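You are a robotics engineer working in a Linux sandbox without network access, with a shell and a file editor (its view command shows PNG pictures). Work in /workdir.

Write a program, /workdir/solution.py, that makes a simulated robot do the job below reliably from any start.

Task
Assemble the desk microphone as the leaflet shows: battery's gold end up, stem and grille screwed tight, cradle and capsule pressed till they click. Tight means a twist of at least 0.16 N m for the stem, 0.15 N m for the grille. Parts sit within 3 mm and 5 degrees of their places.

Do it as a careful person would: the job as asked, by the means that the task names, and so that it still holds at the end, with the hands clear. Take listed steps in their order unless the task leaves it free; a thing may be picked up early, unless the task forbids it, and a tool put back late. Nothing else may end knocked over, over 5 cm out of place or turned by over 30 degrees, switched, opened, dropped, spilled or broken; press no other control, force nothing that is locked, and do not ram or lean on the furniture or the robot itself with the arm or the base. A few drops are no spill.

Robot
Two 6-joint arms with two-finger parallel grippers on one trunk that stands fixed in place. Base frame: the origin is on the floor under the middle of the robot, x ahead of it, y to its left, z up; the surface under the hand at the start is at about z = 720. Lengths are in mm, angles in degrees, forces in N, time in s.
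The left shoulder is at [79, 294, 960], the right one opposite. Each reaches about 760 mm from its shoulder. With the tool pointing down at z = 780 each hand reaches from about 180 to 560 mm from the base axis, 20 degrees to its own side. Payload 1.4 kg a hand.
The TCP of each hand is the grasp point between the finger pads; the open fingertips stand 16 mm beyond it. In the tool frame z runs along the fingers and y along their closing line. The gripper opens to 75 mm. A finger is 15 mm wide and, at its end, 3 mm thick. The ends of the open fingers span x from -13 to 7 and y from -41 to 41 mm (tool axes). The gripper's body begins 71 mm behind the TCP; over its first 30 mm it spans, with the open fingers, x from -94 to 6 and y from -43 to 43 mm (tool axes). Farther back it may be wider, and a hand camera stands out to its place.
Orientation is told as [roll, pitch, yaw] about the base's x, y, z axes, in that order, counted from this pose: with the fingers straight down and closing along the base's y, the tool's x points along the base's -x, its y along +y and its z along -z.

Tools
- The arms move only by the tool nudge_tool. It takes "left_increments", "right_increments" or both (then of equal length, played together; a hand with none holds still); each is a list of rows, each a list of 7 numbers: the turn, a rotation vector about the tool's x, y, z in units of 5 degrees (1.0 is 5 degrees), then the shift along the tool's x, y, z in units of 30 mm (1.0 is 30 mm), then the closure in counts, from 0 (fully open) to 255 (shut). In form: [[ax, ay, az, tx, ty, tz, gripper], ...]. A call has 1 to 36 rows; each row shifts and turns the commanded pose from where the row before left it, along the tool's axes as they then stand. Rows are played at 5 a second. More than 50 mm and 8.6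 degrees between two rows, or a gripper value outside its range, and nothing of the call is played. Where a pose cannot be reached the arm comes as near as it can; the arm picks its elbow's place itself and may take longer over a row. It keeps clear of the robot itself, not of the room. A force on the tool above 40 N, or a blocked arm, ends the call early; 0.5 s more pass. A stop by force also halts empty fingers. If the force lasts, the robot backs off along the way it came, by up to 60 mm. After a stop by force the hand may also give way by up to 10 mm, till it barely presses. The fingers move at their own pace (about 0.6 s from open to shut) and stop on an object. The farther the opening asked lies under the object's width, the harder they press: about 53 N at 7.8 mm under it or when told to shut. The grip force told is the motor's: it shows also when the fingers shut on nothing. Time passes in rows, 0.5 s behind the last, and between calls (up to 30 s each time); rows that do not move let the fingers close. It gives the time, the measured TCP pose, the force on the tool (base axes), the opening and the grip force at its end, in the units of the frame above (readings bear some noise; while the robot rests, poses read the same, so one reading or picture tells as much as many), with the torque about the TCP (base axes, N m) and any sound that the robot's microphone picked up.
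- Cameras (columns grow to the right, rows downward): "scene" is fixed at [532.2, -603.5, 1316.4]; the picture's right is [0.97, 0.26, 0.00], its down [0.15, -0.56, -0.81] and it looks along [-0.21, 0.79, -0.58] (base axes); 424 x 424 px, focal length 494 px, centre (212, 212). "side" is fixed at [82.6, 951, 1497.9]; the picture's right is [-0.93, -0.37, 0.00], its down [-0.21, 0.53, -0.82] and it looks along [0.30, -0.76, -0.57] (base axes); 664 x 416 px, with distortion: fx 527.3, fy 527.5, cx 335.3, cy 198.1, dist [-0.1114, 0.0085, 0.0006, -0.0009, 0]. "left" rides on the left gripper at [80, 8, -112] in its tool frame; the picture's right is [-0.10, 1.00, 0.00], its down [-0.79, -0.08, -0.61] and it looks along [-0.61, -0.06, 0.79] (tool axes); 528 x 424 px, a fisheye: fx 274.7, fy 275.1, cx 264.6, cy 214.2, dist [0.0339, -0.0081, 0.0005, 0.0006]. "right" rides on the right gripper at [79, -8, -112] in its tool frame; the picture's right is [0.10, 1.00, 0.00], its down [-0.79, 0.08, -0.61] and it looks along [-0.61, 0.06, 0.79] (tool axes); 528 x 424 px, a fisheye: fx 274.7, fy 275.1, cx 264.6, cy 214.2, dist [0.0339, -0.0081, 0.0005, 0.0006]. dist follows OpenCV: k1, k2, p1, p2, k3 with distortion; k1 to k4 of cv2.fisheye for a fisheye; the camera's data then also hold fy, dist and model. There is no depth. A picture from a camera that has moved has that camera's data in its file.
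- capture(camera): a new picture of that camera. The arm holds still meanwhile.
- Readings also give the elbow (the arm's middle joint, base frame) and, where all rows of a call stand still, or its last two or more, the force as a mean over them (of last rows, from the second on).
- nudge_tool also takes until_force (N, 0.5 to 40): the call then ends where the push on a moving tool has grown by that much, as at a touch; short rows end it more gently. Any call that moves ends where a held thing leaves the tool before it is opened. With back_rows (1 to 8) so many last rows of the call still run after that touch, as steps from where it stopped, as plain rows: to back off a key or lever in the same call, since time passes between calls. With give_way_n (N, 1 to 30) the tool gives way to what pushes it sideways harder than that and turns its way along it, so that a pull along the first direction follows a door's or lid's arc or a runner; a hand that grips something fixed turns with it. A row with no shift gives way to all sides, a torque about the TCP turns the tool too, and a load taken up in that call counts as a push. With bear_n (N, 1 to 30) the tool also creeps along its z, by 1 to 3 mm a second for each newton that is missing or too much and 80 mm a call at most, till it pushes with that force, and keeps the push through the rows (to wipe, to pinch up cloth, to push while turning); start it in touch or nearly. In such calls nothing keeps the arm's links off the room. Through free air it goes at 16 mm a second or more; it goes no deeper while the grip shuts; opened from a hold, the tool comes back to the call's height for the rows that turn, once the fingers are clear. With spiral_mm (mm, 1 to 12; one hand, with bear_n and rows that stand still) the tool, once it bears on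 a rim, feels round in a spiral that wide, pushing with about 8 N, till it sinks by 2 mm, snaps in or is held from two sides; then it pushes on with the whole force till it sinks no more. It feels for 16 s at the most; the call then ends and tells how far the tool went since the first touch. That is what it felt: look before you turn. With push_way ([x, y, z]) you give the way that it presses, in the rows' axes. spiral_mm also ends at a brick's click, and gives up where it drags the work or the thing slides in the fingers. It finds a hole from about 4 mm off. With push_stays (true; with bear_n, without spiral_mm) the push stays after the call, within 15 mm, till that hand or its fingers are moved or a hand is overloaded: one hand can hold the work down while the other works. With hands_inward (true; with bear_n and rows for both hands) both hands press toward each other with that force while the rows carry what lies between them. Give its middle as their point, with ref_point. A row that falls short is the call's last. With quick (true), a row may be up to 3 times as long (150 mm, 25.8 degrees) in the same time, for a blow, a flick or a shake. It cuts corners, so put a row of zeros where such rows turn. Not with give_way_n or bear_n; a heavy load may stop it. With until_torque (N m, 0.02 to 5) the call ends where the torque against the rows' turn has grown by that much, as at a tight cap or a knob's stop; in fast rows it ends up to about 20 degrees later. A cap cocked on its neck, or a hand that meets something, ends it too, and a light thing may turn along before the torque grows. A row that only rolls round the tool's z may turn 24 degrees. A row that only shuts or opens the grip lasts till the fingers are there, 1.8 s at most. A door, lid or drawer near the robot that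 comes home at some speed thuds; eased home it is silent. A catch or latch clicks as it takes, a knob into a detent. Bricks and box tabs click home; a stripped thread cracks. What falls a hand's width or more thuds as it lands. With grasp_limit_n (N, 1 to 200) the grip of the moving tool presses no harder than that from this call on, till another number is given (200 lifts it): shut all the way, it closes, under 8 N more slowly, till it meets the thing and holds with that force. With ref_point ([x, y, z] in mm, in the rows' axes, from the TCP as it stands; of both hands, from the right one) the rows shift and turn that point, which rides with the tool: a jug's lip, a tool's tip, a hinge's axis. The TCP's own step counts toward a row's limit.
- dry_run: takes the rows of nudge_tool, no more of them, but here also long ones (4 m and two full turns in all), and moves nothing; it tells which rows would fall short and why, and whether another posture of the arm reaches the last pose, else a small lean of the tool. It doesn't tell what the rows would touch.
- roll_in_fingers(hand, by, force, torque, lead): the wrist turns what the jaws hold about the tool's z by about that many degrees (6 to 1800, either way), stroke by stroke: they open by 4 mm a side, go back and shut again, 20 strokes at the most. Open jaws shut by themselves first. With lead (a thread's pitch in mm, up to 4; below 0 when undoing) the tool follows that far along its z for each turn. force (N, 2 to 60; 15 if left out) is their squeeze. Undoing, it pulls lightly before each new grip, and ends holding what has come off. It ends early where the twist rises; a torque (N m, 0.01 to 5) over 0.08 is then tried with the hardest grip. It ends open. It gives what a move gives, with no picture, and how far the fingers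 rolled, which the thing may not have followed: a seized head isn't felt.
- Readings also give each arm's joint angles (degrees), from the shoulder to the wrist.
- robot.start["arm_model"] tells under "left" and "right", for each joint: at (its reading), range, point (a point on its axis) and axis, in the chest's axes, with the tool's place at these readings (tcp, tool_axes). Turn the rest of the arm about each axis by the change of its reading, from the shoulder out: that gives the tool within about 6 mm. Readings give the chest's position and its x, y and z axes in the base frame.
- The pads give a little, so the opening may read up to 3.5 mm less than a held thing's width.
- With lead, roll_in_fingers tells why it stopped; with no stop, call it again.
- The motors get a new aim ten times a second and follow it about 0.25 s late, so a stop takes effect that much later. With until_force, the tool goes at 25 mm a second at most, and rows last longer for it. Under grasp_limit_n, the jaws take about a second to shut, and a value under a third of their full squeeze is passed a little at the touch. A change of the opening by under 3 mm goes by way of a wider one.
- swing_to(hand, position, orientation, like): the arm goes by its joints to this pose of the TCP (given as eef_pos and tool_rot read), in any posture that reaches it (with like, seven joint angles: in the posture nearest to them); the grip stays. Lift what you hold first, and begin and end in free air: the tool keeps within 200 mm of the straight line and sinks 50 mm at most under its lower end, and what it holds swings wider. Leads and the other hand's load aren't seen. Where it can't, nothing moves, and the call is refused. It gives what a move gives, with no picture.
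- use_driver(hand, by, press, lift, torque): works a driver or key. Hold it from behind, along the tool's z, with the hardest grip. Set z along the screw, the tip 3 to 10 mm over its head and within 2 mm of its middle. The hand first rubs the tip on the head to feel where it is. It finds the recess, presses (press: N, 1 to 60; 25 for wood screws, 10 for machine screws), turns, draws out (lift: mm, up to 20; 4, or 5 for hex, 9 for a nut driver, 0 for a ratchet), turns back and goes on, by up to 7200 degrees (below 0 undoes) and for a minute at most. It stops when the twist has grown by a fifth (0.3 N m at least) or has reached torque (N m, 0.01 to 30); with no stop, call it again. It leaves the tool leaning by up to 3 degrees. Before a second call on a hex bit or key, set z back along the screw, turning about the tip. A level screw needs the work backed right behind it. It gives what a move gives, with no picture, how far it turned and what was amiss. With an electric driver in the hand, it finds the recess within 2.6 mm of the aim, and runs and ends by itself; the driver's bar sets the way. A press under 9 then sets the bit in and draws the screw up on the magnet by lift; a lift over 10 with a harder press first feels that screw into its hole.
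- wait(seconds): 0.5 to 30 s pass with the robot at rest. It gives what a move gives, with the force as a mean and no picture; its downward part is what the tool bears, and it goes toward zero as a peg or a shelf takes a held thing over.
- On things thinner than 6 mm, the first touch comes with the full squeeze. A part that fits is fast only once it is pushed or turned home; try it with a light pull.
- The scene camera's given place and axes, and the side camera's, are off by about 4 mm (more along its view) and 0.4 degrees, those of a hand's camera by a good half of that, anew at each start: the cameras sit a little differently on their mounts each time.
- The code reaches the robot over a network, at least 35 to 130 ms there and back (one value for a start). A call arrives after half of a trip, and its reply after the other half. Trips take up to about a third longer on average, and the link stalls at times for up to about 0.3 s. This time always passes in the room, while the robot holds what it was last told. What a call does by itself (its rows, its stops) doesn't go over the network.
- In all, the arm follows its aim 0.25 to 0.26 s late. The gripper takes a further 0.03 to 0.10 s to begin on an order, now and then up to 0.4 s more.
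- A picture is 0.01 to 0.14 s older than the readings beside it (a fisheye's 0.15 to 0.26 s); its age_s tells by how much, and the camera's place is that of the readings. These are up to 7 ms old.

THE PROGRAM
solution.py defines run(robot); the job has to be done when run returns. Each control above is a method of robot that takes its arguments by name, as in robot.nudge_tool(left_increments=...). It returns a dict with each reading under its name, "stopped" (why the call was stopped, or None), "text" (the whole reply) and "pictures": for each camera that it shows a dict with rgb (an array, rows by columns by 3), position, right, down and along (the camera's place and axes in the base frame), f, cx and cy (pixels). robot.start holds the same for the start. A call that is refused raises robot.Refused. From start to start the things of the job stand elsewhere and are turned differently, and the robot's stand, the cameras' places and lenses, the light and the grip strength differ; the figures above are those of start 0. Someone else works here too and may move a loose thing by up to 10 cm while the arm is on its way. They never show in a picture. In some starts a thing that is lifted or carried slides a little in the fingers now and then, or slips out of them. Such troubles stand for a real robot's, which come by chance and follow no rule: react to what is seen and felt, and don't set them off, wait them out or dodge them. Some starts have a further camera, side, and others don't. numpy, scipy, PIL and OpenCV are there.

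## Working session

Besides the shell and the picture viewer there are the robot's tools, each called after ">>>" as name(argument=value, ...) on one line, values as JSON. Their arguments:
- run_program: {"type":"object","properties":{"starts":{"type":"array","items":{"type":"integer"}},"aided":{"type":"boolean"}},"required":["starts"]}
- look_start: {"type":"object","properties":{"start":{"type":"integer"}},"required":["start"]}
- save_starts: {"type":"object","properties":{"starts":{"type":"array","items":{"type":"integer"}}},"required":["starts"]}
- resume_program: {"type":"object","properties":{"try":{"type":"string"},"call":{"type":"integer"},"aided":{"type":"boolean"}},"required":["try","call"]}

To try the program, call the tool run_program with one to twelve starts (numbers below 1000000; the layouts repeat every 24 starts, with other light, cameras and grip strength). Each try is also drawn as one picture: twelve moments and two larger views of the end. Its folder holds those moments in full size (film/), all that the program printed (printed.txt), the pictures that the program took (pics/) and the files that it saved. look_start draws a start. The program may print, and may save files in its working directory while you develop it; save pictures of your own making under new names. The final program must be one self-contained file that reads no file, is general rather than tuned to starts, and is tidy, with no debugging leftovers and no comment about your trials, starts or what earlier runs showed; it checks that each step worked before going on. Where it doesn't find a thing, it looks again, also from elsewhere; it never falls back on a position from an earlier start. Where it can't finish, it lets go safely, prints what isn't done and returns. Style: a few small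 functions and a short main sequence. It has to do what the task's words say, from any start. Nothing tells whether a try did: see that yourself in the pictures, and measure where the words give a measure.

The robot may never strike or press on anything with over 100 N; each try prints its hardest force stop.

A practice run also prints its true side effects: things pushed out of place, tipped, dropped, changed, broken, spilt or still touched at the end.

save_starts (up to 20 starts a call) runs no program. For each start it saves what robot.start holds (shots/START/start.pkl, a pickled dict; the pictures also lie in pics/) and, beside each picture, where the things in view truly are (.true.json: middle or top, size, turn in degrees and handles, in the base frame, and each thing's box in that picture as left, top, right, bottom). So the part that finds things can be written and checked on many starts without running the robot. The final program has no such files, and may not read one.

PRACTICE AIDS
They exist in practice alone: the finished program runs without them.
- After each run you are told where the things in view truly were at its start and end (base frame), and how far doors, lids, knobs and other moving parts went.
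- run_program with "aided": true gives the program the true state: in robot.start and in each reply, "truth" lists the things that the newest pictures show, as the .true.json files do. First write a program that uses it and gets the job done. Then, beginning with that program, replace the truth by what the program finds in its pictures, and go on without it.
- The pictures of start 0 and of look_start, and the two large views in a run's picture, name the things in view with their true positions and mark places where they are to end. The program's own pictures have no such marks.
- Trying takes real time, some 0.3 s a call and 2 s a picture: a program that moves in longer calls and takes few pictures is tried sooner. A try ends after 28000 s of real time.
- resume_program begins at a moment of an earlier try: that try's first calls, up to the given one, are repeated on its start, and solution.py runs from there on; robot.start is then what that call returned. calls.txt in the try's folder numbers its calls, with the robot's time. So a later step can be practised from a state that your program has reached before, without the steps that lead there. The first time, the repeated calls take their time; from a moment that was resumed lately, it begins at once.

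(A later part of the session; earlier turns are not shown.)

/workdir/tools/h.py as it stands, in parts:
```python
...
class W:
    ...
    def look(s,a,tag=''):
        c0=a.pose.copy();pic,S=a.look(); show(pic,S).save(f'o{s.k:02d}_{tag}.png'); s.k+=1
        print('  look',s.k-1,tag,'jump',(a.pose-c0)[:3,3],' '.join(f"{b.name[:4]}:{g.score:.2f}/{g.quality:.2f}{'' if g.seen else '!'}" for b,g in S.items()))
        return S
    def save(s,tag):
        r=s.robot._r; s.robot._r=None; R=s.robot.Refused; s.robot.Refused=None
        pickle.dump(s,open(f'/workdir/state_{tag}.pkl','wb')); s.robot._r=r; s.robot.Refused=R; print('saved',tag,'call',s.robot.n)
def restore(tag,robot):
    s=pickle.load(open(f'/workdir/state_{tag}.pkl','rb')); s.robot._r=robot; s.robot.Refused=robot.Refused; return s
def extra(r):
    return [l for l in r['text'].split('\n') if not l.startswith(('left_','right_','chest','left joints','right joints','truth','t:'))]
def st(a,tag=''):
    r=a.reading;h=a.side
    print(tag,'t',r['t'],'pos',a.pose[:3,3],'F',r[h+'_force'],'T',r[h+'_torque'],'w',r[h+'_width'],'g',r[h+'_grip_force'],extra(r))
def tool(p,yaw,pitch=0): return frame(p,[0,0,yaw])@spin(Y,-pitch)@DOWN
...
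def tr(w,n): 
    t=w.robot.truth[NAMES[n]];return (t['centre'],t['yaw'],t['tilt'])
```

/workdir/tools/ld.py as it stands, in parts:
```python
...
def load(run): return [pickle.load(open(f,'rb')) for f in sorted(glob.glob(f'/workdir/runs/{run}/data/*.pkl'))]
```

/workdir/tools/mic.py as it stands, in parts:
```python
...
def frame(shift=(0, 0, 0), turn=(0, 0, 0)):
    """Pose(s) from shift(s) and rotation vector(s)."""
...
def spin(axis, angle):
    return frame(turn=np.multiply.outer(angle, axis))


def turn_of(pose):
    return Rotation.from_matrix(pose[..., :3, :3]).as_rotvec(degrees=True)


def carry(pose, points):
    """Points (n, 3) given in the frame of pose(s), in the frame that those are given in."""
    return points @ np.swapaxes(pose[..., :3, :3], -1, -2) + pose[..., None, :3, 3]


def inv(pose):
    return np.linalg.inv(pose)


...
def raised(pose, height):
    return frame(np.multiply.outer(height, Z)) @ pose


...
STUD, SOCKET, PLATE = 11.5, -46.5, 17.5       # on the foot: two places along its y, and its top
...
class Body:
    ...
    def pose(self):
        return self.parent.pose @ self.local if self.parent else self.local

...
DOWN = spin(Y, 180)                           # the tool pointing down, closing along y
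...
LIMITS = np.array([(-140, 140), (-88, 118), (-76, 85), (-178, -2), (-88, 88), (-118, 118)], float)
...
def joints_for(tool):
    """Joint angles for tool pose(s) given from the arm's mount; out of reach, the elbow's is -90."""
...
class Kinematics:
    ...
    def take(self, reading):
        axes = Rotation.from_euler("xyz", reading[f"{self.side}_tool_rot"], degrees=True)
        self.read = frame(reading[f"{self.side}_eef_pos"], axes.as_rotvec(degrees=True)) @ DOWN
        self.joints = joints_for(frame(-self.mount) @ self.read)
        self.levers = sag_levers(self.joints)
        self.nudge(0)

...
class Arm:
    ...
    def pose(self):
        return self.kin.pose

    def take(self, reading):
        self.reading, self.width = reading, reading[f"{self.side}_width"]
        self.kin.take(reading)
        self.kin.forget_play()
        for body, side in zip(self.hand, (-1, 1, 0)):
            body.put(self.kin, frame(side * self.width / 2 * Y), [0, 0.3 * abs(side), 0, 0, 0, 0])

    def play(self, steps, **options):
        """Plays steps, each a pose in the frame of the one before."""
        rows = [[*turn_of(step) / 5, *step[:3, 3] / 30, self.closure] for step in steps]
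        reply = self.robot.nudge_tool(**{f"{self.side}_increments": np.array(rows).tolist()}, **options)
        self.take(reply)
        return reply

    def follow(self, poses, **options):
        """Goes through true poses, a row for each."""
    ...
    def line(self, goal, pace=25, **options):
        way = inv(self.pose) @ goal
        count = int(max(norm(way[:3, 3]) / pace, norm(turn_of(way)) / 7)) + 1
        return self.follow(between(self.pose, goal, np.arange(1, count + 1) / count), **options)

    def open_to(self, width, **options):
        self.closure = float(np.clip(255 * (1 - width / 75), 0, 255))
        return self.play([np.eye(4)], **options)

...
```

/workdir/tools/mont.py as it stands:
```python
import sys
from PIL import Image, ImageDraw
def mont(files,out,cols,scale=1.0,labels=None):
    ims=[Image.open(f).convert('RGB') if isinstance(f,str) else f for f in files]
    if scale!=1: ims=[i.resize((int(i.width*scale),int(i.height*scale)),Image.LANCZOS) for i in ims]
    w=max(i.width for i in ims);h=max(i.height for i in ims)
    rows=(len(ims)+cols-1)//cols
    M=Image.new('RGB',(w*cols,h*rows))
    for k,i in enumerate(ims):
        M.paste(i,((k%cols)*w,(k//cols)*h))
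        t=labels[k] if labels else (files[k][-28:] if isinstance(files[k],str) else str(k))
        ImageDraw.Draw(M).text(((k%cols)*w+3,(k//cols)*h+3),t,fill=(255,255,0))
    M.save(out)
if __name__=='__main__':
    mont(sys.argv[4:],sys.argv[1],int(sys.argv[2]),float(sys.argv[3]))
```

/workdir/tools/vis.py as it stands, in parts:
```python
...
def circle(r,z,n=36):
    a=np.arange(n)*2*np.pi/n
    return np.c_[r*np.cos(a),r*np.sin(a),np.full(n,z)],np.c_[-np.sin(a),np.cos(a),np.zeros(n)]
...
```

>>> run_program(starts=[23], aided=true)

```text
start 23: the program ran to its end; ended at 36 s after 109 calls; force stops 0; side effects: none; picture: runs/007_start23/film.png
truly, at the start (base frame, mm): cast foot middle [367.0, 3.0, 735.0], turned 83.0 degrees; microphone body middle [319.0, 124.0, 755.0], turned -130.0 degrees; battery middle [298.0, -140.0, 745.0], turned -166.0 degrees; foam sleeve middle [250.0, -46.0, 736.0], turned 147.0 degrees; pop shield middle [400.0, 141.0, 812.0], turned -90.0 degrees; stem middle [253.0, -109.0, 744.0], turned -69.0 degrees; shock cradle middle [342.0, 223.0, 740.0], turned -11.0 degrees; capsule middle [478.0, 34.0, 736.0], turned 166.0 degrees; grille middle [370.0, -128.0, 743.0], turned 128.0 degrees; link plug middle [410.0, 315.0, 740.0], turned -90.0 degrees; leaflet middle [572.0, -52.0, 867.0], turned -91.0 degrees; camera bracket middle [300.0, 377.0, 725.0], turned -94.0 degrees; lock pin middle [414.0, 380.0, 727.0], turned -90.0 degrees; lock pin middle [414.0, 435.0, 727.0], turned -90.0 degrees; thumb nut middle [261.0, 510.0, 733.0], turned -90.0 degrees
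truly, at the end (base frame, mm): cast foot middle [367.0, 3.0, 735.0], turned 83.0 degrees; microphone body middle [319.0, 124.0, 755.0], turned -130.0 degrees; battery middle [298.0, -140.0, 745.0], turned -166.0 degrees; foam sleeve middle [250.0, -46.0, 736.0], turned 147.0 degrees; pop shield middle [400.0, 141.0, 812.0], turned -90.0 degrees; stem middle [253.0, -109.0, 744.0], turned -69.0 degrees; shock cradle middle [342.0, 223.0, 740.0], turned -11.0 degrees; capsule middle [478.0, 34.0, 736.0], turned 166.0 degrees; grille middle [370.0, -128.0, 743.0], turned 128.0 degrees; leaflet middle [572.0, -52.0, 867.0], turned -91.0 degrees; camera bracket middle [300.0, 377.0, 725.0], turned -94.0 degrees; thumb nut middle [261.0, 510.0, 733.0], turned -90.0 degrees; lock pin middle [414.0, 380.0, 727.0], turned -90.0 degrees; link plug middle [410.0, 315.0, 740.0], turned -90.0 degrees; lock pin middle [414.0, 435.0, 727.0], turned -90.0 degrees; leaflet middle [569.0, 560.0, 867.0], turned -90.0 degrees
09 745 XXXX..
30 -109 800 X.....
30 -109 880 ......
60 -109 745 XX....
60 -109 800 XX....
60 -109 880 X.....
90 -109 745 XXX...
90 -109 800 XXX...
90 -109 880 X.....
every row is in reach
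{'stopped': None, 'every row is in reach': '', 'truth': [{'name': 'cast foot', 'centre': [367.0, 3.0, 735.0], 'size': [104.0, 127.0, 30.0], 'yaw': 83.0, 'tilt': 0, 'foot_top_z': [720.0, 750.0]}, {'name': 'microphone body', 'centre': [319.0, 124.0, 755.0], 'size': [42.0, 42.0, 71.0], 'yaw': -130.0, 'tilt': 0, 'foot_top_z': [720.0, 791.0]}, {'name': 'battery', 'centre': [298.0, -140.0, 745.0], 'size': [14.0, 14.0, 50.0], 'yaw': -166.0, 'tilt': 0, 'foot_top_z': [720.0, 770.0]}, {'name': 'foam sleeve', 'centre': [250.0, -46.0, 736.0], 'size': [35.0, 35.0, 32.0], 'yaw': 147.0, 'tilt': 0, 'foot_top_z': [720.0, 752.0]}, {'name': 'pop shield', 'centre': [400.0, 141.0, 812.0], 'size': [60.0, 10.0, 176.0], 'yaw': -90.0, 'tilt': 0, 'foot_top_z': [724.0, 900.0]}, {'name': 'stem', 'centre': [253.0, -109.0, 744.0], 'size': [26.0, 26.0, 48.0], 'yaw': -69.0, 'tilt': 0, 'foot_top_z': [720.0, 768.0]}, {'name': 'shock cradle', 'centre': [342.0, 223.0, 740.0], 'size': [54.0, 54.0, 41.0], 'yaw': -11.0, 'tilt': 0, 'foot_top_z': [720.0, 761.0]}, {'name': 'capsule', 'centre': [478.0, 34.0, 736.0], 'size': [26.0, 26.0, 32.0], 'yaw': 166.0, 'tilt': 0, 'foot_top_z': [720.0, 752.0]}, {'name': 'grille', 'centre': [370.0, -128.0, 743.0], 'size': [44.0, 44.0, 47.0], 'yaw': 128.0, 'tilt': 0, 'foot_top_z': [720.0, 767.0]}, {'name': 'leaflet', 'centre': [572.0, -52.0, 867.0], 'size': [420.0, 121.0, 295.0], 'yaw': -91.0, 'tilt': 0, 'foot_top_z': [720.0, 1015.0]}, {'name': 'camera bracket', 'centre': [300.0, 377.0, 725.0], 'size': [140.0, 98.0, 10.0], 'yaw': -94.0, 'tilt': 0, 'foot_top_z': [720.0, 730.0]}, {'name': 'thumb nut', 'centre': [261.0, 510.0, 733.0], 'size': [26.0, 26.0, 26.0], 'yaw': -90.0, 'tilt': 0, 'foot_top_z': [720.0, 746.0]}, {'name': 'lock pin', 'centre': [414.0, 380.0, 727.0], 'size': [15.0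, 15.0, 52.0], 'yaw': -90.0, 'tilt': 90, 'foot_top_z': [720.0, 735.0]}, {'name': 'link plug', 'centre': [410.0, 315.0, 740.0], 'size': [15.0, 15.0, 33.0], 'yaw': -90.0, 'tilt': 0, 'foot_top_z': [724.0, 757.0]}, {'name': 'lock pin', 'centre': [414.0, 435.0, 727.0], 'size': [15.0, 15.0, 52.0], 'yaw': -90.0, 'tilt': 90, 'foot_top_z': [720.0, 735.0]}, {'name': 'leaflet', 'centre': [569.0, 560.0, 867.0], 'size': [420.0, 121.0, 295.0], 'yaw': -90.0, 'tilt': 0, 'foot_top_z': [720.0, 1015.0]}], 'pictures': {}}
```

```bash
cd /workdir; cut -c1-300 runs/007_start23/printed.txt | head -40
```

```text
0  1 [1.1 0.7 0.4] [-0.06  0.16 -0.41  0.13  0.07  0.06] [-2.3, -2.4, -0.8] 6.4
0  1 [1.5 0.5 0.4] [-0.1   0.09 -0.3  -0.01  0.05  0.1 ] [-1.4, -2.2, -0.8] 7.2
0  1 [1.5 0.5 0.4] [-0.1   0.09 -0.3  -0.01  0.05  0.1 ] [-1.5, -0.8, 0.5] 7.9
0  1 [ 2.4  1.7 -0.1] [-0.07  0.51 -0.94  0.22  0.05  0.07] [-1.1, -1.8, -0.2] 8.7
0 -1 [ 2.4  1.7 -0.1] [-0.07  0.51 -0.94  0.22  0.05  0.07] [-1.4, -1.4, 0.4] 9.4
0 -1 [ 2.4  1.8 -0.5] [-0.06  0.55 -0.93  0.16  0.05  0.06] [0.7, 0.5, 0.1] 10.2
0 -1 [ 1.   0.5 -1.8] [-0.05  0.51 -0.49  0.08  0.03  0.05] [2.3, 0.5, 0.3] 10.9
0 -1 [-1.1 -0.8 -4. ] [-0.01  0.37  0.32 -0.31  0.1   0.01] [2.1, 1.6, -0.3] 11.7
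0  0 [-1.1 -0.9 -4.1] [ 0.01  0.39  0.32 -0.3   0.   -0.02] [1.8, 1.4, -0.2] 12.4
0  4 [ 2.3  1.5 -0.4] [-0.05  0.49 -0.85  0.13  0.06  0.45] [-6.6, -7.1, 0.2] 13.2
0 -4 [-1.2 -1.2 -3.9] [ 0.03  0.32  0.39 -0.31  0.    0.37] [2.9, 2.8, 0.1] 13.9
1  1 [-1.3 -1.4 -4.1] [ 0.01  0.39  0.33 -0.21  0.03  0.38] [0.5, -0.4, 0.4] 14.7
1  1 [-0.5  1.1 -1.3] [ 0.16  0.32 -0.27  0.04  0.03  0.23] [-1.9, -3.0, -0.2] 15.4
1  1 [ 0.   2.1 -1.2] [ 0.22  0.48 -0.6   0.12  0.    0.18] [-4.1, -3.2, 0.2] 16.1
1  1 [0.8 3.2 0. ] [ 0.23  0.5  -0.94  0.23  0.05  0.17] [-2.9, -3.4, 0.1] 16.9
1 -1 [0.8 3.3 0.2] [ 0.24  0.5  -1.    0.28  0.05  0.16] [1.5, 0.3, 0.4] 17.6
1 -1 [ 1.1  3.  -0.1] [ 0.19  0.52 -0.97  0.23  0.05  0.22] [-0.2, -0.2, 0.3] 18.4
1 -1 [ 0.   0.7 -2.4] [ 0.07  0.53 -0.37  0.03  0.05  0.23] [1.4, 0.3, 0.6] 19.1
1 -1 [-0.1  0.8 -2.4] [ 0.09  0.52 -0.36  0.03  0.05  0.21] [1.0, 1.0, 0.4] 19.9
1  0 [ 0.5 -0.4 -2.7] [-0.08  0.44 -0.13 -0.11  0.05  0.28] [6.4, 7.5, -1.6] 20.7
1  4 [0.4 3.9 0.6] [ 0.31  0.62 -1.29  0.55  0.07  0.09] [-6.8, -7.6, 0.6] 21.5
1 -4 [-1.4  0.4 -2.2] [ 0.16  0.32 -0.01 -0.01  0.08  0.24] [7.7, 6.7, -1.2] 22.4
2  1 [-1.5  0.1 -1.8] [ 0.15  0.22  0.08 -0.    0.08  0.25] [3.3, 1.3, -0.5] 23.2
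2  1 [-1.3  0.3 -1.1] [ 0.15  0.24 -0.13  0.18  0.08  0.25] [1.9, 2.8, 0.3] 23.9
2  1 [-1.4  0.  -1. ] [ 0.13  0.16 -0.01  0.14  0.08  0.27] [1.6, 1.8, -0.2] 24.7
2  1 [-1.3 -0.1  0.1] [ 0.1   0.08 -0.12  0.33  0.08  0.2 ] [2.0, 1.4, -0.4] 25.4
2 -1 [-1.3 -0.9 -0.6] [0.02 0.09 0.04 0.26 0.1  0.28] [-2.2, -2.1, 1.0] 26.2
2 -1 [-1.4 -0.2 -0.6] [0.1  0.09 0.02 0.18 0.08 0.2 ] [-1.5, -0.8, 0.3] 26.9
2 -1 [-0.8  0.2 -0.7] [ 0.09  0.17 -0.11  0.14  0.05  0.2 ] [0.4, 1.1, 1.1] 27.6
2 -1 [-1.1 -0.1 -1.5] [ 0.09  0.12  0.17 -0.09  0.05  0.21] [0.7, 1.1, 0.1] 28.4
2  0 [-1.1 -0.1 -1.4] [ 0.09  0.11  0.16 -0.08  0.05  0.21] [0.1, 1.0, 0.4] 29.1
2  4 [-2.  -0.2  0.6] [ 0.19  0.04 -0.15  0.52  0.    0.21] [-6.1, -6.1, -0.9] 29.9
2 -4 [-0.6  1.   0.4] [ 0.14  0.03 -0.16  0.1   0.1   0.26] [2.1, 2.2, 0.8] 30.6
wait [-0.7  0.8  0.4] [ 0.16  0.01 -0.11  0.1   0.    0.24] [0.6, 0.9, 1.3] 33.2
0 -109 745 XXXX..
0 -109 800 ......
0 -109 880 ......
30 -109 745 XXXX..
30 -109 800 X.....
30 -109 880 ......
```

```bash
cd /workdir; cat > solution.py <<'EOF'
import sys; sys.path.insert(0,'/workdir/tools')
from h import *
def run(robot):
    w=restore('a',robot); L,R=w.arms['left'],w.arms['right']; P=w.p
    r=R.play([np.eye(4)]*2,bear_n=8); st(R,'bear'); w.look(R,'on'); print(tr(w,'stem'),P['stem'].pose[:3,3])
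    for k in range(4):
        r=w.robot.roll_in_fingers(hand='right',by=720,force=20,torque=0.2,lead=1.5); R.take(r); st(R,'roll')
        w.robot.capture(camera='right'); print(tr(w,'stem'),tr(w,'foot'))
EOF
```

```text
(no output)
```

>>> resume_program(try="006_start23", call=51, aided=true)

```text
start 23: the program ran to its end; ended at 350 s after 10 calls; force stops 0; side effects: none; picture: runs/008_start23/film.png
truly, at the start (base frame, mm): cast foot middle [367.0, 3.0, 735.0], turned 83.0 degrees; microphone body middle [319.0, 124.0, 755.0], turned -130.0 degrees; battery middle [298.0, -140.0, 745.0], turned -166.0 degrees; foam sleeve middle [250.0, -46.0, 736.0], turned 147.0 degrees; pop shield middle [400.0, 141.0, 812.0], turned -90.0 degrees; stem middle [253.0, -109.0, 744.0], turned -69.0 degrees; shock cradle middle [342.0, 223.0, 740.0], turned -11.0 degrees; capsule middle [478.0, 34.0, 736.0], turned 166.0 degrees; grille middle [370.0, -128.0, 743.0], turned 128.0 degrees; link plug middle [410.0, 315.0, 740.0], turned -90.0 degrees; leaflet middle [572.0, -52.0, 867.0], turned -91.0 degrees; camera bracket middle [300.0, 377.0, 725.0], turned -94.0 degrees; lock pin middle [414.0, 380.0, 727.0], turned -90.0 degrees; lock pin middle [414.0, 435.0, 727.0], turned -90.0 degrees; thumb nut middle [261.0, 510.0, 733.0], turned -90.0 degrees
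truly, at the end (base frame, mm): cast foot middle [375.0, 5.0, 735.0], turned 83.0 degrees; microphone body middle [319.0, 124.0, 755.0], turned -130.0 degrees; battery middle [298.0, -140.0, 745.0], turned -166.0 degrees; foam sleeve middle [250.0, -46.0, 736.0], turned 147.0 degrees; pop shield middle [400.0, 141.0, 812.0], turned -90.0 degrees; stem middle [363.0, 7.0, 768.0], turned -134.0 degrees; shock cradle middle [342.0, 223.0, 740.0], turned -11.0 degrees; capsule middle [478.0, 34.0, 736.0], turned 166.0 degrees; grille middle [370.0, -128.0, 743.0], turned 128.0 degrees; leaflet middle [572.0, -52.0, 867.0], turned -91.0 degrees; camera bracket middle [300.0, 377.0, 725.0], turned -94.0 degrees; thumb nut middle [261.0, 510.0, 733.0], turned -90.0 degrees; lock pin middle [414.0, 380.0, 727.0], turned -90.0 degrees; link plug middle [410.0, 315.0, 740.0], turned -90.0 degrees; lock pin middle [414.0, 435.0, 727.0], turned -90.0 degrees; leaflet middle [569.0, 560.0, 867.0], turned -90.0 degrees
bear t 45.6 pos [356.28   4.67 782.48] F [-0.5, -0.2, 0.1] T [0.03, 0.0, -0.02] w 24.8 g 27.4 []
  look 13 on jump [-0.35  0.07  0.2 ] hand:0.57/0.55 hand:0.74/0.77 foot:0.82/0.98 hold:0.78/1.00 body:0.73/0.76 crad:0.77/0.81 gril:0.51/0.78 stem:0.49/0.57 leaf:0.87/1.00
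([357.0, 5.0, 774.0], -70.0, 0) [356.85   5.47 749.58]
roll t 116.5 pos [360.36   6.79 756.71] F [-1.4, -0.6, 0.7] T [-0.02, 0.03, -0.02] w 75.0 g 0.0 ['fingers rolled: 63.0', 'strokes: 4']
([356.0, 5.0, 768.0], -131.0, 0) ([368.0, 3.0, 735.0], 83.0, 0)
roll t 194.1 pos [360.04   4.79 754.01] F [-1.2, -1.2, 1.3] T [0.02, 0.08, 0.03] w 74.5 g 0.0 ['fingers rolled: 3.0', 'strokes: 3']
([359.0, 6.0, 768.0], -130.0, 0) ([370.0, 4.0, 735.0], 83.0, 0)
roll t 271.3 pos [360.58  -0.67 752.89] F [-1.5, -1.1, 1.6] T [-0.02, 0.11, 0.01] w 74.8 g 0.1 ['fingers rolled: 3.0', 'strokes: 3']
([361.0, 6.0, 768.0], -129.0, 0) ([373.0, 5.0, 735.0], 83.0, 0)
roll t 349.9 pos [364.44  -2.75 754.  ] F [-1.0, 0.5, 0.7] T [0.01, 0.06, 0.08] w 75.0 g 0.0 ['fingers rolled: 3.0', 'strokes: 3']
([363.0, 7.0, 768.0], -134.0, 0) ([375.0, 5.0, 735.0], 83.0, 0)
```

View /workdir/runs/008_start23/film.png

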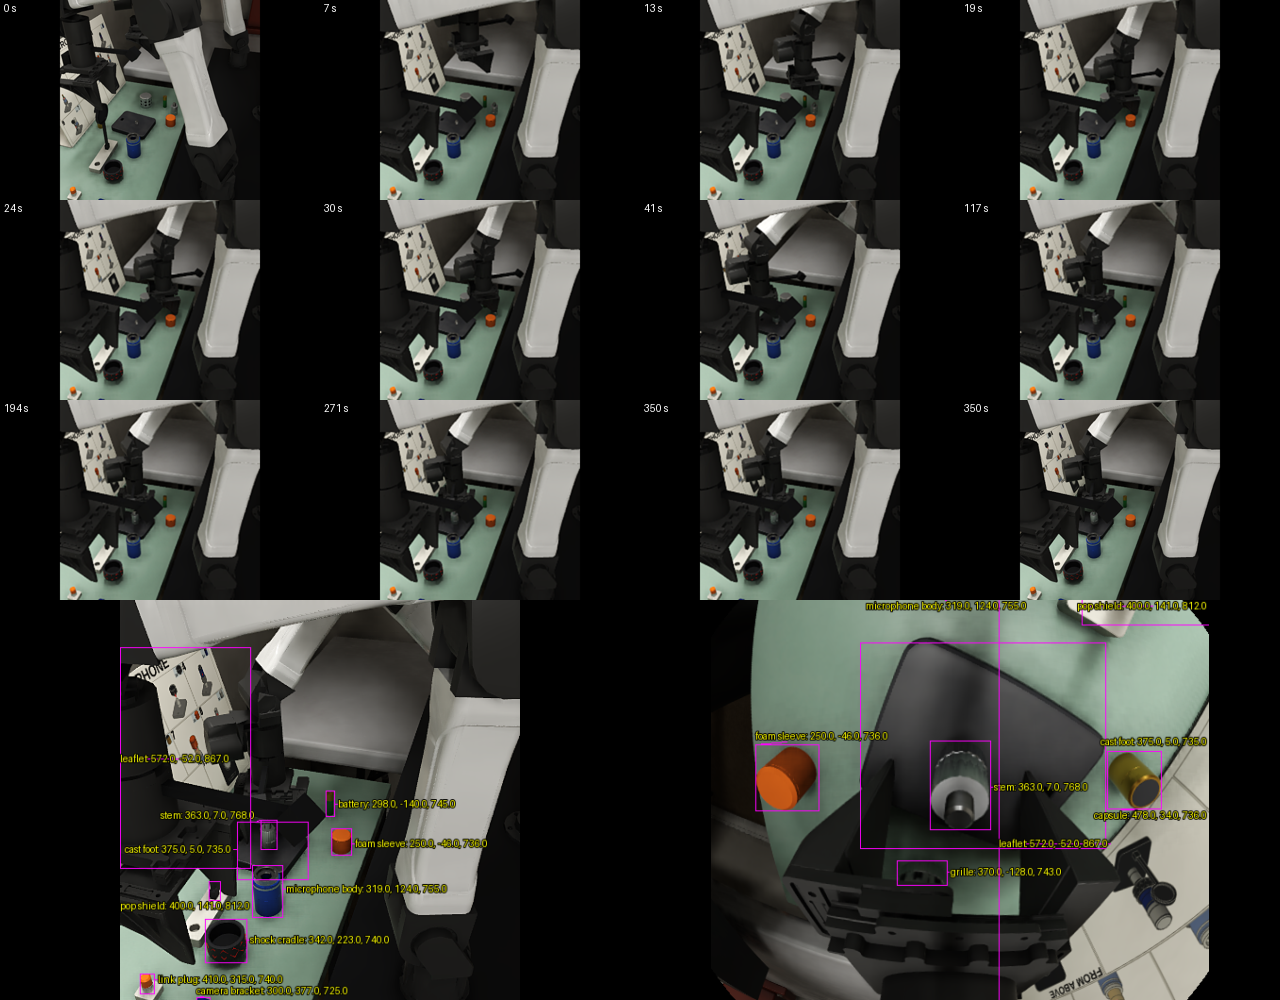

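```bash
cd /workdir; ls runs/008_start23/pics; python - <<'EOF'
import sys,glob; sys.path.insert(0,'tools')
from mont import mont
from PIL import Image
f=sorted(glob.glob('runs/008_start23/pics/*right.png'))[-4:]
mont([Image.open(x).crop((130,110,400,330)).resize((945,770),Image.LANCZOS) for x in f],'view/a.png',2)
EOF
```

```text
059_right.json
059_right.png
061_right.json
061_right.png
064_right.json
064_right.png
067_right.json
067_right.png
070_right.json
070_right.png
073_right.json
073_right.png
```

View /workdir/view/a.png

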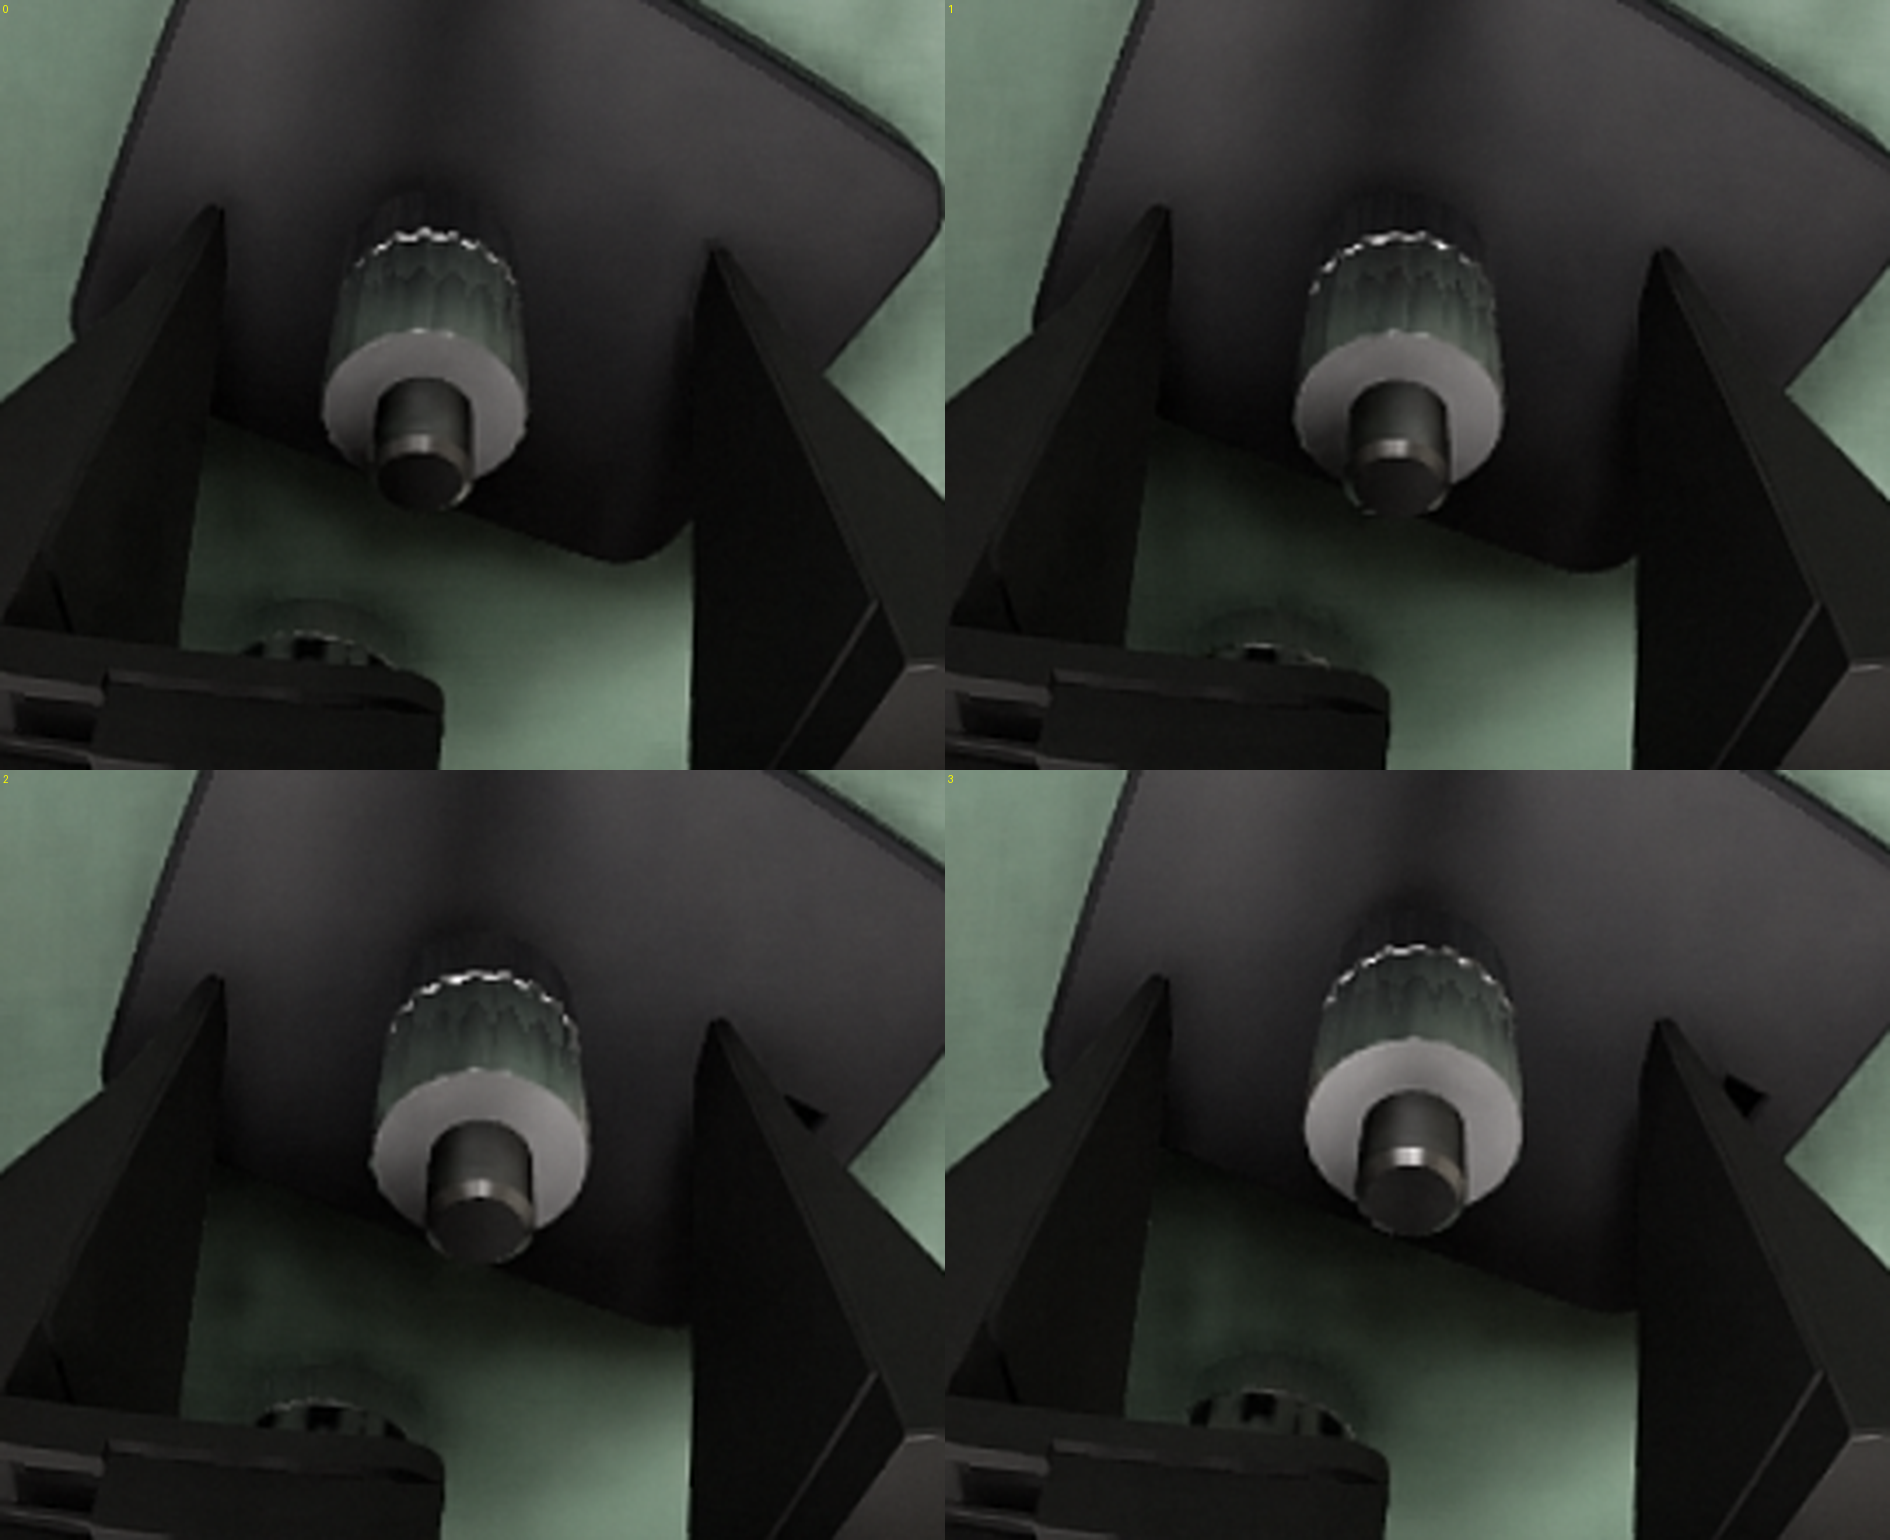

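```bash
cd /workdir; cat > solution.py <<'EOF'
import sys; sys.path.insert(0,'/workdir/tools')
from h import *
def run(robot):
    w=restore('a',robot); L,R=w.arms['left'],w.arms['right']; P=w.p
    r=R.play([np.eye(4)]*2,bear_n=6,spiral_mm=3); st(R,'bear'); print(tr(w,'stem'))
    def about(angles,z):
        c=(P['foot'].pose@frame([0,STUD,0]))[:3,3]
        return np.array([tool([c[0],c[1],z],a) for a in angles])
    def yaw(): return turn_of(R.pose@inv(DOWN))[2]
    z=755+18
    for k in range(7):
        y=yaw()
        r=R.follow(about(np.linspace(y,-60,int(abs(y+60)/8)+2)[1:],R.pose[2,3]),bear_n=4,until_torque=.3); st(R,'turn %.0f'%yaw())
        R.open_to(40); R.follow(about([yaw()],z)); w.robot.capture(camera='right'); print('   ',tr(w,'stem'),tr(w,'foot'))
        R.follow(about(np.linspace(yaw(),100,22)[1:],z)); R.follow(about([100],z)); R.open_to(0,grasp_limit_n=30); st(R,'   shut')
EOF
```

```text
(no output)
```

>>> resume_program(try="006_start23", call=51, aided=true)

```text
start 23: the program ran to its end; ended at 156 s after 50 calls; force stops 0; side effects: mic stem is still touched; picture: runs/009_start23/film.png
truly, at the start (base frame, mm): cast foot middle [367.0, 3.0, 735.0], turned 83.0 degrees; microphone body middle [319.0, 124.0, 755.0], turned -130.0 degrees; battery middle [298.0, -140.0, 745.0], turned -166.0 degrees; foam sleeve middle [250.0, -46.0, 736.0], turned 147.0 degrees; pop shield middle [400.0, 141.0, 812.0], turned -90.0 degrees; stem middle [253.0, -109.0, 744.0], turned -69.0 degrees; shock cradle middle [342.0, 223.0, 740.0], turned -11.0 degrees; capsule middle [478.0, 34.0, 736.0], turned 166.0 degrees; grille middle [370.0, -128.0, 743.0], turned 128.0 degrees; link plug middle [410.0, 315.0, 740.0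], turned -90.0 degrees; leaflet middle [572.0, -52.0, 867.0], turned -91.0 degrees; camera bracket middle [300.0, 377.0, 725.0], turned -94.0 degrees; lock pin middle [414.0, 380.0, 727.0], turned -90.0 degrees; lock pin middle [414.0, 435.0, 727.0], turned -90.0 degrees; thumb nut middle [261.0, 510.0, 733.0], turned -90.0 degrees
truly, at the end (base frame, mm): cast foot middle [368.0, 4.0, 735.0], turned 83.0 degrees; microphone body middle [319.0, 124.0, 755.0], turned -130.0 degrees; battery middle [298.0, -140.0, 745.0], turned -166.0 degrees; foam sleeve middle [250.0, -46.0, 736.0], turned 147.0 degrees; pop shield middle [400.0, 141.0, 812.0], turned -90.0 degrees; stem middle [356.0, 5.0, 764.0], turned -29.0 degrees; shock cradle middle [342.0, 223.0, 740.0], turned -11.0 degrees; capsule middle [478.0, 34.0, 736.0], turned 166.0 degrees; grille middle [370.0, -128.0, 743.0], turned 128.0 degrees; leaflet middle [572.0, -52.0, 867.0], turned -91.0 degrees; camera bracket middle [300.0, 377.0, 725.0], turned -94.0 degrees; thumb nut middle [261.0, 510.0, 733.0], turned -90.0 degrees; lock pin middle [414.0, 380.0, 727.0], turned -90.0 degrees; link plug middle [410.0, 315.0, 740.0], turned -90.0 degrees; lock pin middle [414.0, 435.0, 727.0], turned -90.0 degrees; leaflet middle [569.0, 560.0, 867.0], turned -90.0 degrees
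bear t 63.8 pos [354.17   5.73 774.49] F [-5.5, -6.6, 9.6] T [0.14, 0.02, 0.0] w 24.8 g 27.0 ['the right tool went since the first touch: [0.2, 0.1, -0.8]']
([356.0, 5.0, 768.0], -71.0, 0)
turn -59 t 66.8 pos [354.4    5.63 774.05] F [1.0, -1.6, 8.7] T [-0.09, 0.04, 0.1] w 24.8 g 26.9 []
    ([356.0, 5.0, 768.0], -159.0, 0) ([368.0, 3.0, 735.0], 83.0, 0)
   shut t 75.4 pos [354.88   5.2  773.46] F [0.2, 1.1, 0.0] T [0.02, 0.04, -0.03] w 24.8 g 26.1 []
turn -59 t 80.2 pos [354.88   5.37 770.06] F [-0.3, -1.9, 9.2] T [-0.11, -0.21, 0.06] w 24.8 g 26.7 []
    ([356.0, 5.0, 767.0], 42.0, 0) ([368.0, 3.0, 735.0], 83.0, 0)
   shut t 88.8 pos [355.07   4.21 773.17] F [0.5, 0.6, -0.2] T [0.04, -0.05, -0.03] w 24.8 g 26.1 []
turn -59 t 93.5 pos [354.79   5.96 770.08] F [3.1, 1.2, 8.6] T [-0.24, 0.15, 0.07] w 25.0 g 26.6 []
    ([356.0, 5.0, 767.0], -116.0, 0) ([368.0, 3.0, 735.0], 83.0, 0)
   shut t 102.2 pos [354.87   4.31 772.68] F [4.9, 5.8, 0.3] T [0.13, -0.04, -0.02] w 25.0 g 26.5 []
turn -59 t 107.1 pos [353.8    6.73 768.84] F [2.9, 0.7, 8.1] T [-0.1, 0.11, 0.06] w 25.0 g 26.5 []
    ([356.0, 5.0, 766.0], 85.0, 0) ([368.0, 3.0, 735.0], 83.0, 0)
   shut t 115.9 pos [355.38   4.03 774.99] F [-1.3, -1.1, 0.1] T [-0.09, -0.01, -0.07] w 24.8 g 26.4 []
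turn -59 t 120.7 pos [354.5    6.15 771.86] F [1.9, 0.4, 9.9] T [-0.26, 0.06, 0.09] w 25.0 g 27.2 []
    ([356.0, 5.0, 765.0], -73.0, 0) ([368.0, 4.0, 735.0], 83.0, 0)
   shut t 129.2 pos [354.69   4.8  773.84] F [-0.8, -0.1, 0.0] T [-0.06, 0.05, -0.06] w 24.8 g 26.2 []
turn -59 t 134.1 pos [354.8    5.97 770.47] F [0.8, -0.4, 7.8] T [-0.05, -0.19, 0.07] w 24.8 g 26.4 []
    ([356.0, 5.0, 765.0], 129.0, 0) ([368.0, 4.0, 735.0], 83.0, 0)
   shut t 143.0 pos [354.99   5.21 776.17] F [-1.5, -1.5, -0.2] T [0.06, -0.05, -0.04] w 24.8 g 26.5 []
turn -59 t 147.5 pos [355.1    5.87 772.36] F [0.2, -1.6, 9.7] T [-0.07, -0.11, 0.1] w 24.8 g 26.5 []
    ([356.0, 5.0, 764.0], -29.0, 0) ([368.0, 4.0, 735.0], 83.0, 0)
   shut t 156.3 pos [354.79   4.91 774.28] F [-0.5, -1.0, -0.5] T [0.02, -0.02, 0.01] w 24.8 g 26.8 []
```

```bash
cd /workdir; cat > solution.py <<'EOF'
import sys; sys.path.insert(0,'/workdir/tools')
from h import *
def run(robot):
    w=restore('a',robot); L,R=w.arms['left'],w.arms['right']; P=w.p
    R.take(robot.start)
    def about(angles,z):
        c=(P['foot'].pose@frame([0,STUD,0]))[:3,3]
        return np.array([tool([c[0],c[1],z],a) for a in angles])
    def yaw(): return turn_of(R.pose@inv(DOWN))[2]
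    z=755+14; R.closure=255
    for k in range(6):
        y=yaw()
        r=R.follow(about(np.linspace(y,-60,int(abs(y+60)/8)+2)[1:],R.pose[2,3]),bear_n=4,until_torque=.2); st(R,'turn %.0f'%yaw())
        w.robot.capture(camera='right'); print('   ',tr(w,'stem'),tr(w,'foot'))
        if r['stopped']: break
        R.open_to(40); R.follow(about([yaw()],z))
        R.follow(about(np.linspace(yaw(),100,22)[1:],z)); R.follow(about([100],z)); R.open_to(0,grasp_limit_n=30); st(R,'   shut')
    w.save('b')
    for k in range(8):
        r=R.play([spin(Z,2)],bear_n=10); st(R,'more %.1f'%yaw()); w.robot.capture(camera='right'); print('   ',tr(w,'stem'),tr(w,'foot'))
    # platform
    rng=np.random.default_rng(0);out=[]
    R.open_to(40);R.line(raised(R.pose,120));R.line(tool([330,-250,900],0));L.line(tool([330,250,950],0))
    for k in range(700):
        a=(L,R)[k%2];sg=(1,-1)[k%2]
        g=tool([rng.uniform(170,360),rng.uniform(-150,450)*sg,rng.uniform(735,860)],0,0)
        az=np.degrees(np.arctan2(g[1,3]-300*sg,g[0,3]-60))
        g=frame(g[:3,3],[0,0,az])@spin(Y,-rng.choice([0,0,rng.uniform(-25,45)]))@spin(Z,rng.uniform(-110,110))@DOWN
        j=joints_for(frame(-a.kin.mount)@g)
        if (j<LIMITS[:,0]).any() or (j>LIMITS[:,1]).any(): continue
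        s=inv(a.kin.read)@g
        r=robot.dry_run(**{a.side+'_increments':[[*map(float,turn_of(s)/5),*map(float,s[:3,3]/30),0]]})
        out.append((a.side,g,j,r['text']))
    pickle.dump(out,open('/workdir/view/dry.pkl','wb'))
EOF
```

```text
(no output)
```

>>> resume_program(try="009_start23", call=101, aided=true)

```text
start 23: the program ran to its end; ended at 226 s after 711 calls; force stops 0; side effects: none; picture: runs/010_start23/film.png
truly, at the start (base frame, mm): cast foot middle [367.0, 3.0, 735.0], turned 83.0 degrees; microphone body middle [319.0, 124.0, 755.0], turned -130.0 degrees; battery middle [298.0, -140.0, 745.0], turned -166.0 degrees; foam sleeve middle [250.0, -46.0, 736.0], turned 147.0 degrees; pop shield middle [400.0, 141.0, 812.0], turned -90.0 degrees; stem middle [253.0, -109.0, 744.0], turned -69.0 degrees; shock cradle middle [342.0, 223.0, 740.0], turned -11.0 degrees; capsule middle [478.0, 34.0, 736.0], turned 166.0 degrees; grille middle [370.0, -128.0, 743.0], turned 128.0 degrees; link plug middle [410.0, 315.0, 740.0], turned -90.0 degrees; leaflet middle [572.0, -52.0, 867.0], turned -91.0 degrees; camera bracket middle [300.0, 377.0, 725.0], turned -94.0 degrees; lock pin middle [414.0, 380.0, 727.0], turned -90.0 degrees; lock pin middle [414.0, 435.0, 727.0], turned -90.0 degrees; thumb nut middle [261.0, 510.0, 733.0], turned -90.0 degrees
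truly, at the end (base frame, mm): cast foot middle [368.0, 3.0, 735.0], turned 84.0 degrees; microphone body middle [319.0, 124.0, 755.0], turned -130.0 degrees; battery middle [298.0, -140.0, 745.0], turned -166.0 degrees; foam sleeve middle [250.0, -46.0, 736.0], turned 147.0 degrees; pop shield middle [400.0, 141.0, 812.0], turned -90.0 degrees; stem middle [357.0, 4.0, 762.0], turned -68.0 degrees; shock cradle middle [342.0, 223.0, 740.0], turned -11.0 degrees; capsule middle [478.0, 34.0, 736.0], turned 166.0 degrees; grille middle [370.0, -128.0, 743.0], turned 128.0 degrees; link plug middle [410.0, 315.0, 740.0], turned -90.0 degrees; camera bracket middle [300.0, 377.0, 725.0], turned -94.0 degrees; lock pin middle [414.0, 380.0, 727.0], turned -90.0 degrees; lock pin middle [414.0, 435.0, 727.0], turned -90.0 degrees; leaflet middle [572.0, -52.0, 867.0], turned -91.0 degrees; thumb nut middle [261.0, 510.0, 733.0], turned -90.0 degrees; leaflet middle [569.0, 560.0, 867.0], turned -90.0 degrees
turn -59 t 161.4 pos [354.5    6.34 771.2 ] F [2.7, -0.6, 10.2] T [-0.21, 0.1, 0.08] w 24.8 g 27.1 []
    ([356.0, 5.0, 763.0], 173.0, 0) ([368.0, 4.0, 735.0], 83.0, 0)
   shut t 170.1 pos [354.66   3.69 769.07] F [0.3, -1.9, -0.8] T [0.0, 0.11, -0.02] w 25.0 g 26.5 []
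turn -59 t 175.4 pos [354.     7.42 765.66] F [0.0, -0.5, 9.9] T [-0.16, -0.06, 0.07] w 25.0 g 27.1 []
    ([356.0, 5.0, 763.0], 16.0, 0) ([368.0, 4.0, 735.0], 82.0, 0)
   shut t 184.0 pos [354.95   3.81 770.35] F [-4.0, -5.3, -0.3] T [0.22, -0.11, 0.02] w 24.8 g 26.4 []
  [66] STOP stopped in row 12 (right hand): the torque grew by the amount asked; the commanded pose is now the measured one
turn 19 t 187.8 pos [353.82   3.36 769.3 ] F [-5.7, -6.4, -0.2] T [0.03, 0.04, -0.07] w 24.8 g 26.5 ['stopped in row 12 (right hand): the torque grew by the amount asked; the commanded pose is now the measured one']
    ([357.0, 4.0, 762.0], -60.0, 0) ([368.0, 3.0, 735.0], 84.0, 0)
saved b call 67
more 18.8 t 188.6 pos [355.4    3.28 768.63] F [-6.8, -7.1, 2.2] T [0.14, -0.08, 0.21] w 24.8 g 26.1 []
    ([357.0, 4.0, 762.0], -60.0, 0) ([368.0, 3.0, 735.0], 84.0, 0)
more 17.5 t 189.3 pos [355.58   3.68 768.51] F [0.6, -0.3, 3.8] T [0.13, 0.01, 0.3] w 24.8 g 26.0 []
    ([357.0, 4.0, 762.0], -61.0, 0) ([368.0, 3.0, 735.0], 84.0, 0)
more 15.7 t 190.1 pos [355.76   3.72 768.23] F [1.7, 0.9, 5.5] T [-0.06, -0.03, 0.27] w 24.8 g 26.0 []
    ([357.0, 4.0, 762.0], -61.0, 0) ([368.0, 3.0, 735.0], 84.0, 0)
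more 13.8 t 190.9 pos [355.83   3.46 767.73] F [-5.0, -3.3, 8.4] T [-0.11, -0.01, 0.24] w 24.8 g 26.6 []
    ([357.0, 4.0, 762.0], -62.0, 0) ([368.0, 3.0, 735.0], 84.0, 0)
more 12.2 t 191.7 pos [355.72   3.98 767.86] F [-0.7, -1.3, 7.1] T [0.06, 0.02, 0.28] w 24.8 g 26.8 []
    ([357.0, 4.0, 762.0], -64.0, 0) ([368.0, 3.0, 735.0], 84.0, 0)
more 9.9 t 192.5 pos [355.79   4.22 767.93] F [5.1, 3.0, 7.8] T [-0.09, 0.19, 0.33] w 24.8 g 26.7 []
    ([357.0, 4.0, 762.0], -65.0, 0) ([368.0, 3.0, 735.0], 84.0, 0)
more 7.9 t 193.3 pos [355.76   4.14 767.61] F [2.2, 1.6, 9.2] T [-0.03, 0.07, 0.31] w 24.8 g 26.3 []
    ([357.0, 4.0, 762.0], -67.0, 0) ([368.0, 3.0, 735.0], 84.0, 0)
more 6.1 t 194.1 pos [355.55   4.   766.86] F [-1.6, -2.4, 9.6] T [0.0, 0.01, 0.29] w 24.8 g 26.9 []
    ([357.0, 4.0, 762.0], -68.0, 0) ([368.0, 3.0, 735.0], 84.0, 0)
```

```bash
cd /workdir; cat > solution.py <<'EOF'
import sys; sys.path.insert(0,'/workdir/tools')
from h import *
def run(robot):
    w=restore('b',robot); L,R=w.arms['left'],w.arms['right']; P=w.p
    def yaw(): return turn_of(R.pose@inv(DOWN))[2]
    R.open_to(0,grasp_limit_n=200)
    for k in range(16):
        r=R.play([spin(Z,3)],bear_n=20); T=R.reading['right_torque'];F=R.reading['right_force'];e=extra(r); w.robot.capture(camera='right'); print('%.1f'%yaw(),T[2],F[2],R.reading['right_grip_force'],tr(w,'stem')[1],tr(w,'foot'),e)
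EOF
cat > tools/t11.py <<'EOF'
import sys; sys.path.insert(0,'/workdir/tools')
from h import *
import collections,re
D=pickle.load(open('view/dry.pkl','rb'))
print(len(D),collections.Counter(re.sub(r'[-\d.]+','#',d[3])[:150] for d in D).most_common(8))
rows=[]
for side,g,j,t in D:
    bad='body' in t
    cam=carry(g,np.array([[92,0,-122.]]))[0]
    rows.append((bad,*cam,*g[:3,3],j[5]))
r=np.array(rows)
im=np.full((900,1400,3),255,np.uint8)
for b,x,y,z,tx,ty,tz,j in r:
    cv2.circle(im,(int((x-50)*4),int(900-(z-730)*3)),4,(0,0,255) if b else (0,160,0),-1)
for x in range(100,400,50): cv2.putText(im,str(x),((x-50)*4,890),0,.5,(0,0,0)); cv2.line(im,((x-50)*4,0),((x-50)*4,900),(200,200,200))
for z in range(750,1030,50): cv2.putText(im,str(z),(0,900-(z-730)*3),0,.5,(0,0,0)); cv2.line(im,(0,900-(z-730)*3),(1400,900-(z-730)*3),(200,200,200))
cv2.imwrite('view/a.png',im)
EOF
python tools/t11.py
```

```text
675 [('every row is in reach', 490), ("left hand would fall short: row # (row #: the arm would meet the robot's body; short by # mm and # degrees; no clear posture reaches the last pose fro", 96), ("right hand would fall short: row # (row #: the arm would meet the robot's body; short by # mm and # degrees; no clear posture reaches the last pose fr", 67), ('right hand would fall short: row # (row #: the arm would meet the other arm; short by # mm and # degrees; no clear posture reaches the last pose from ', 13), ('left hand would fall short: row # (row #: the arm would meet the other arm; short by # mm and # degrees; no clear posture reaches the last pose from h', 8), ("left hand would fall short: row # (row #: the arm would meet the robot's body; short by # mm and # degrees; another posture of the arm reaches the las", 1)]
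```

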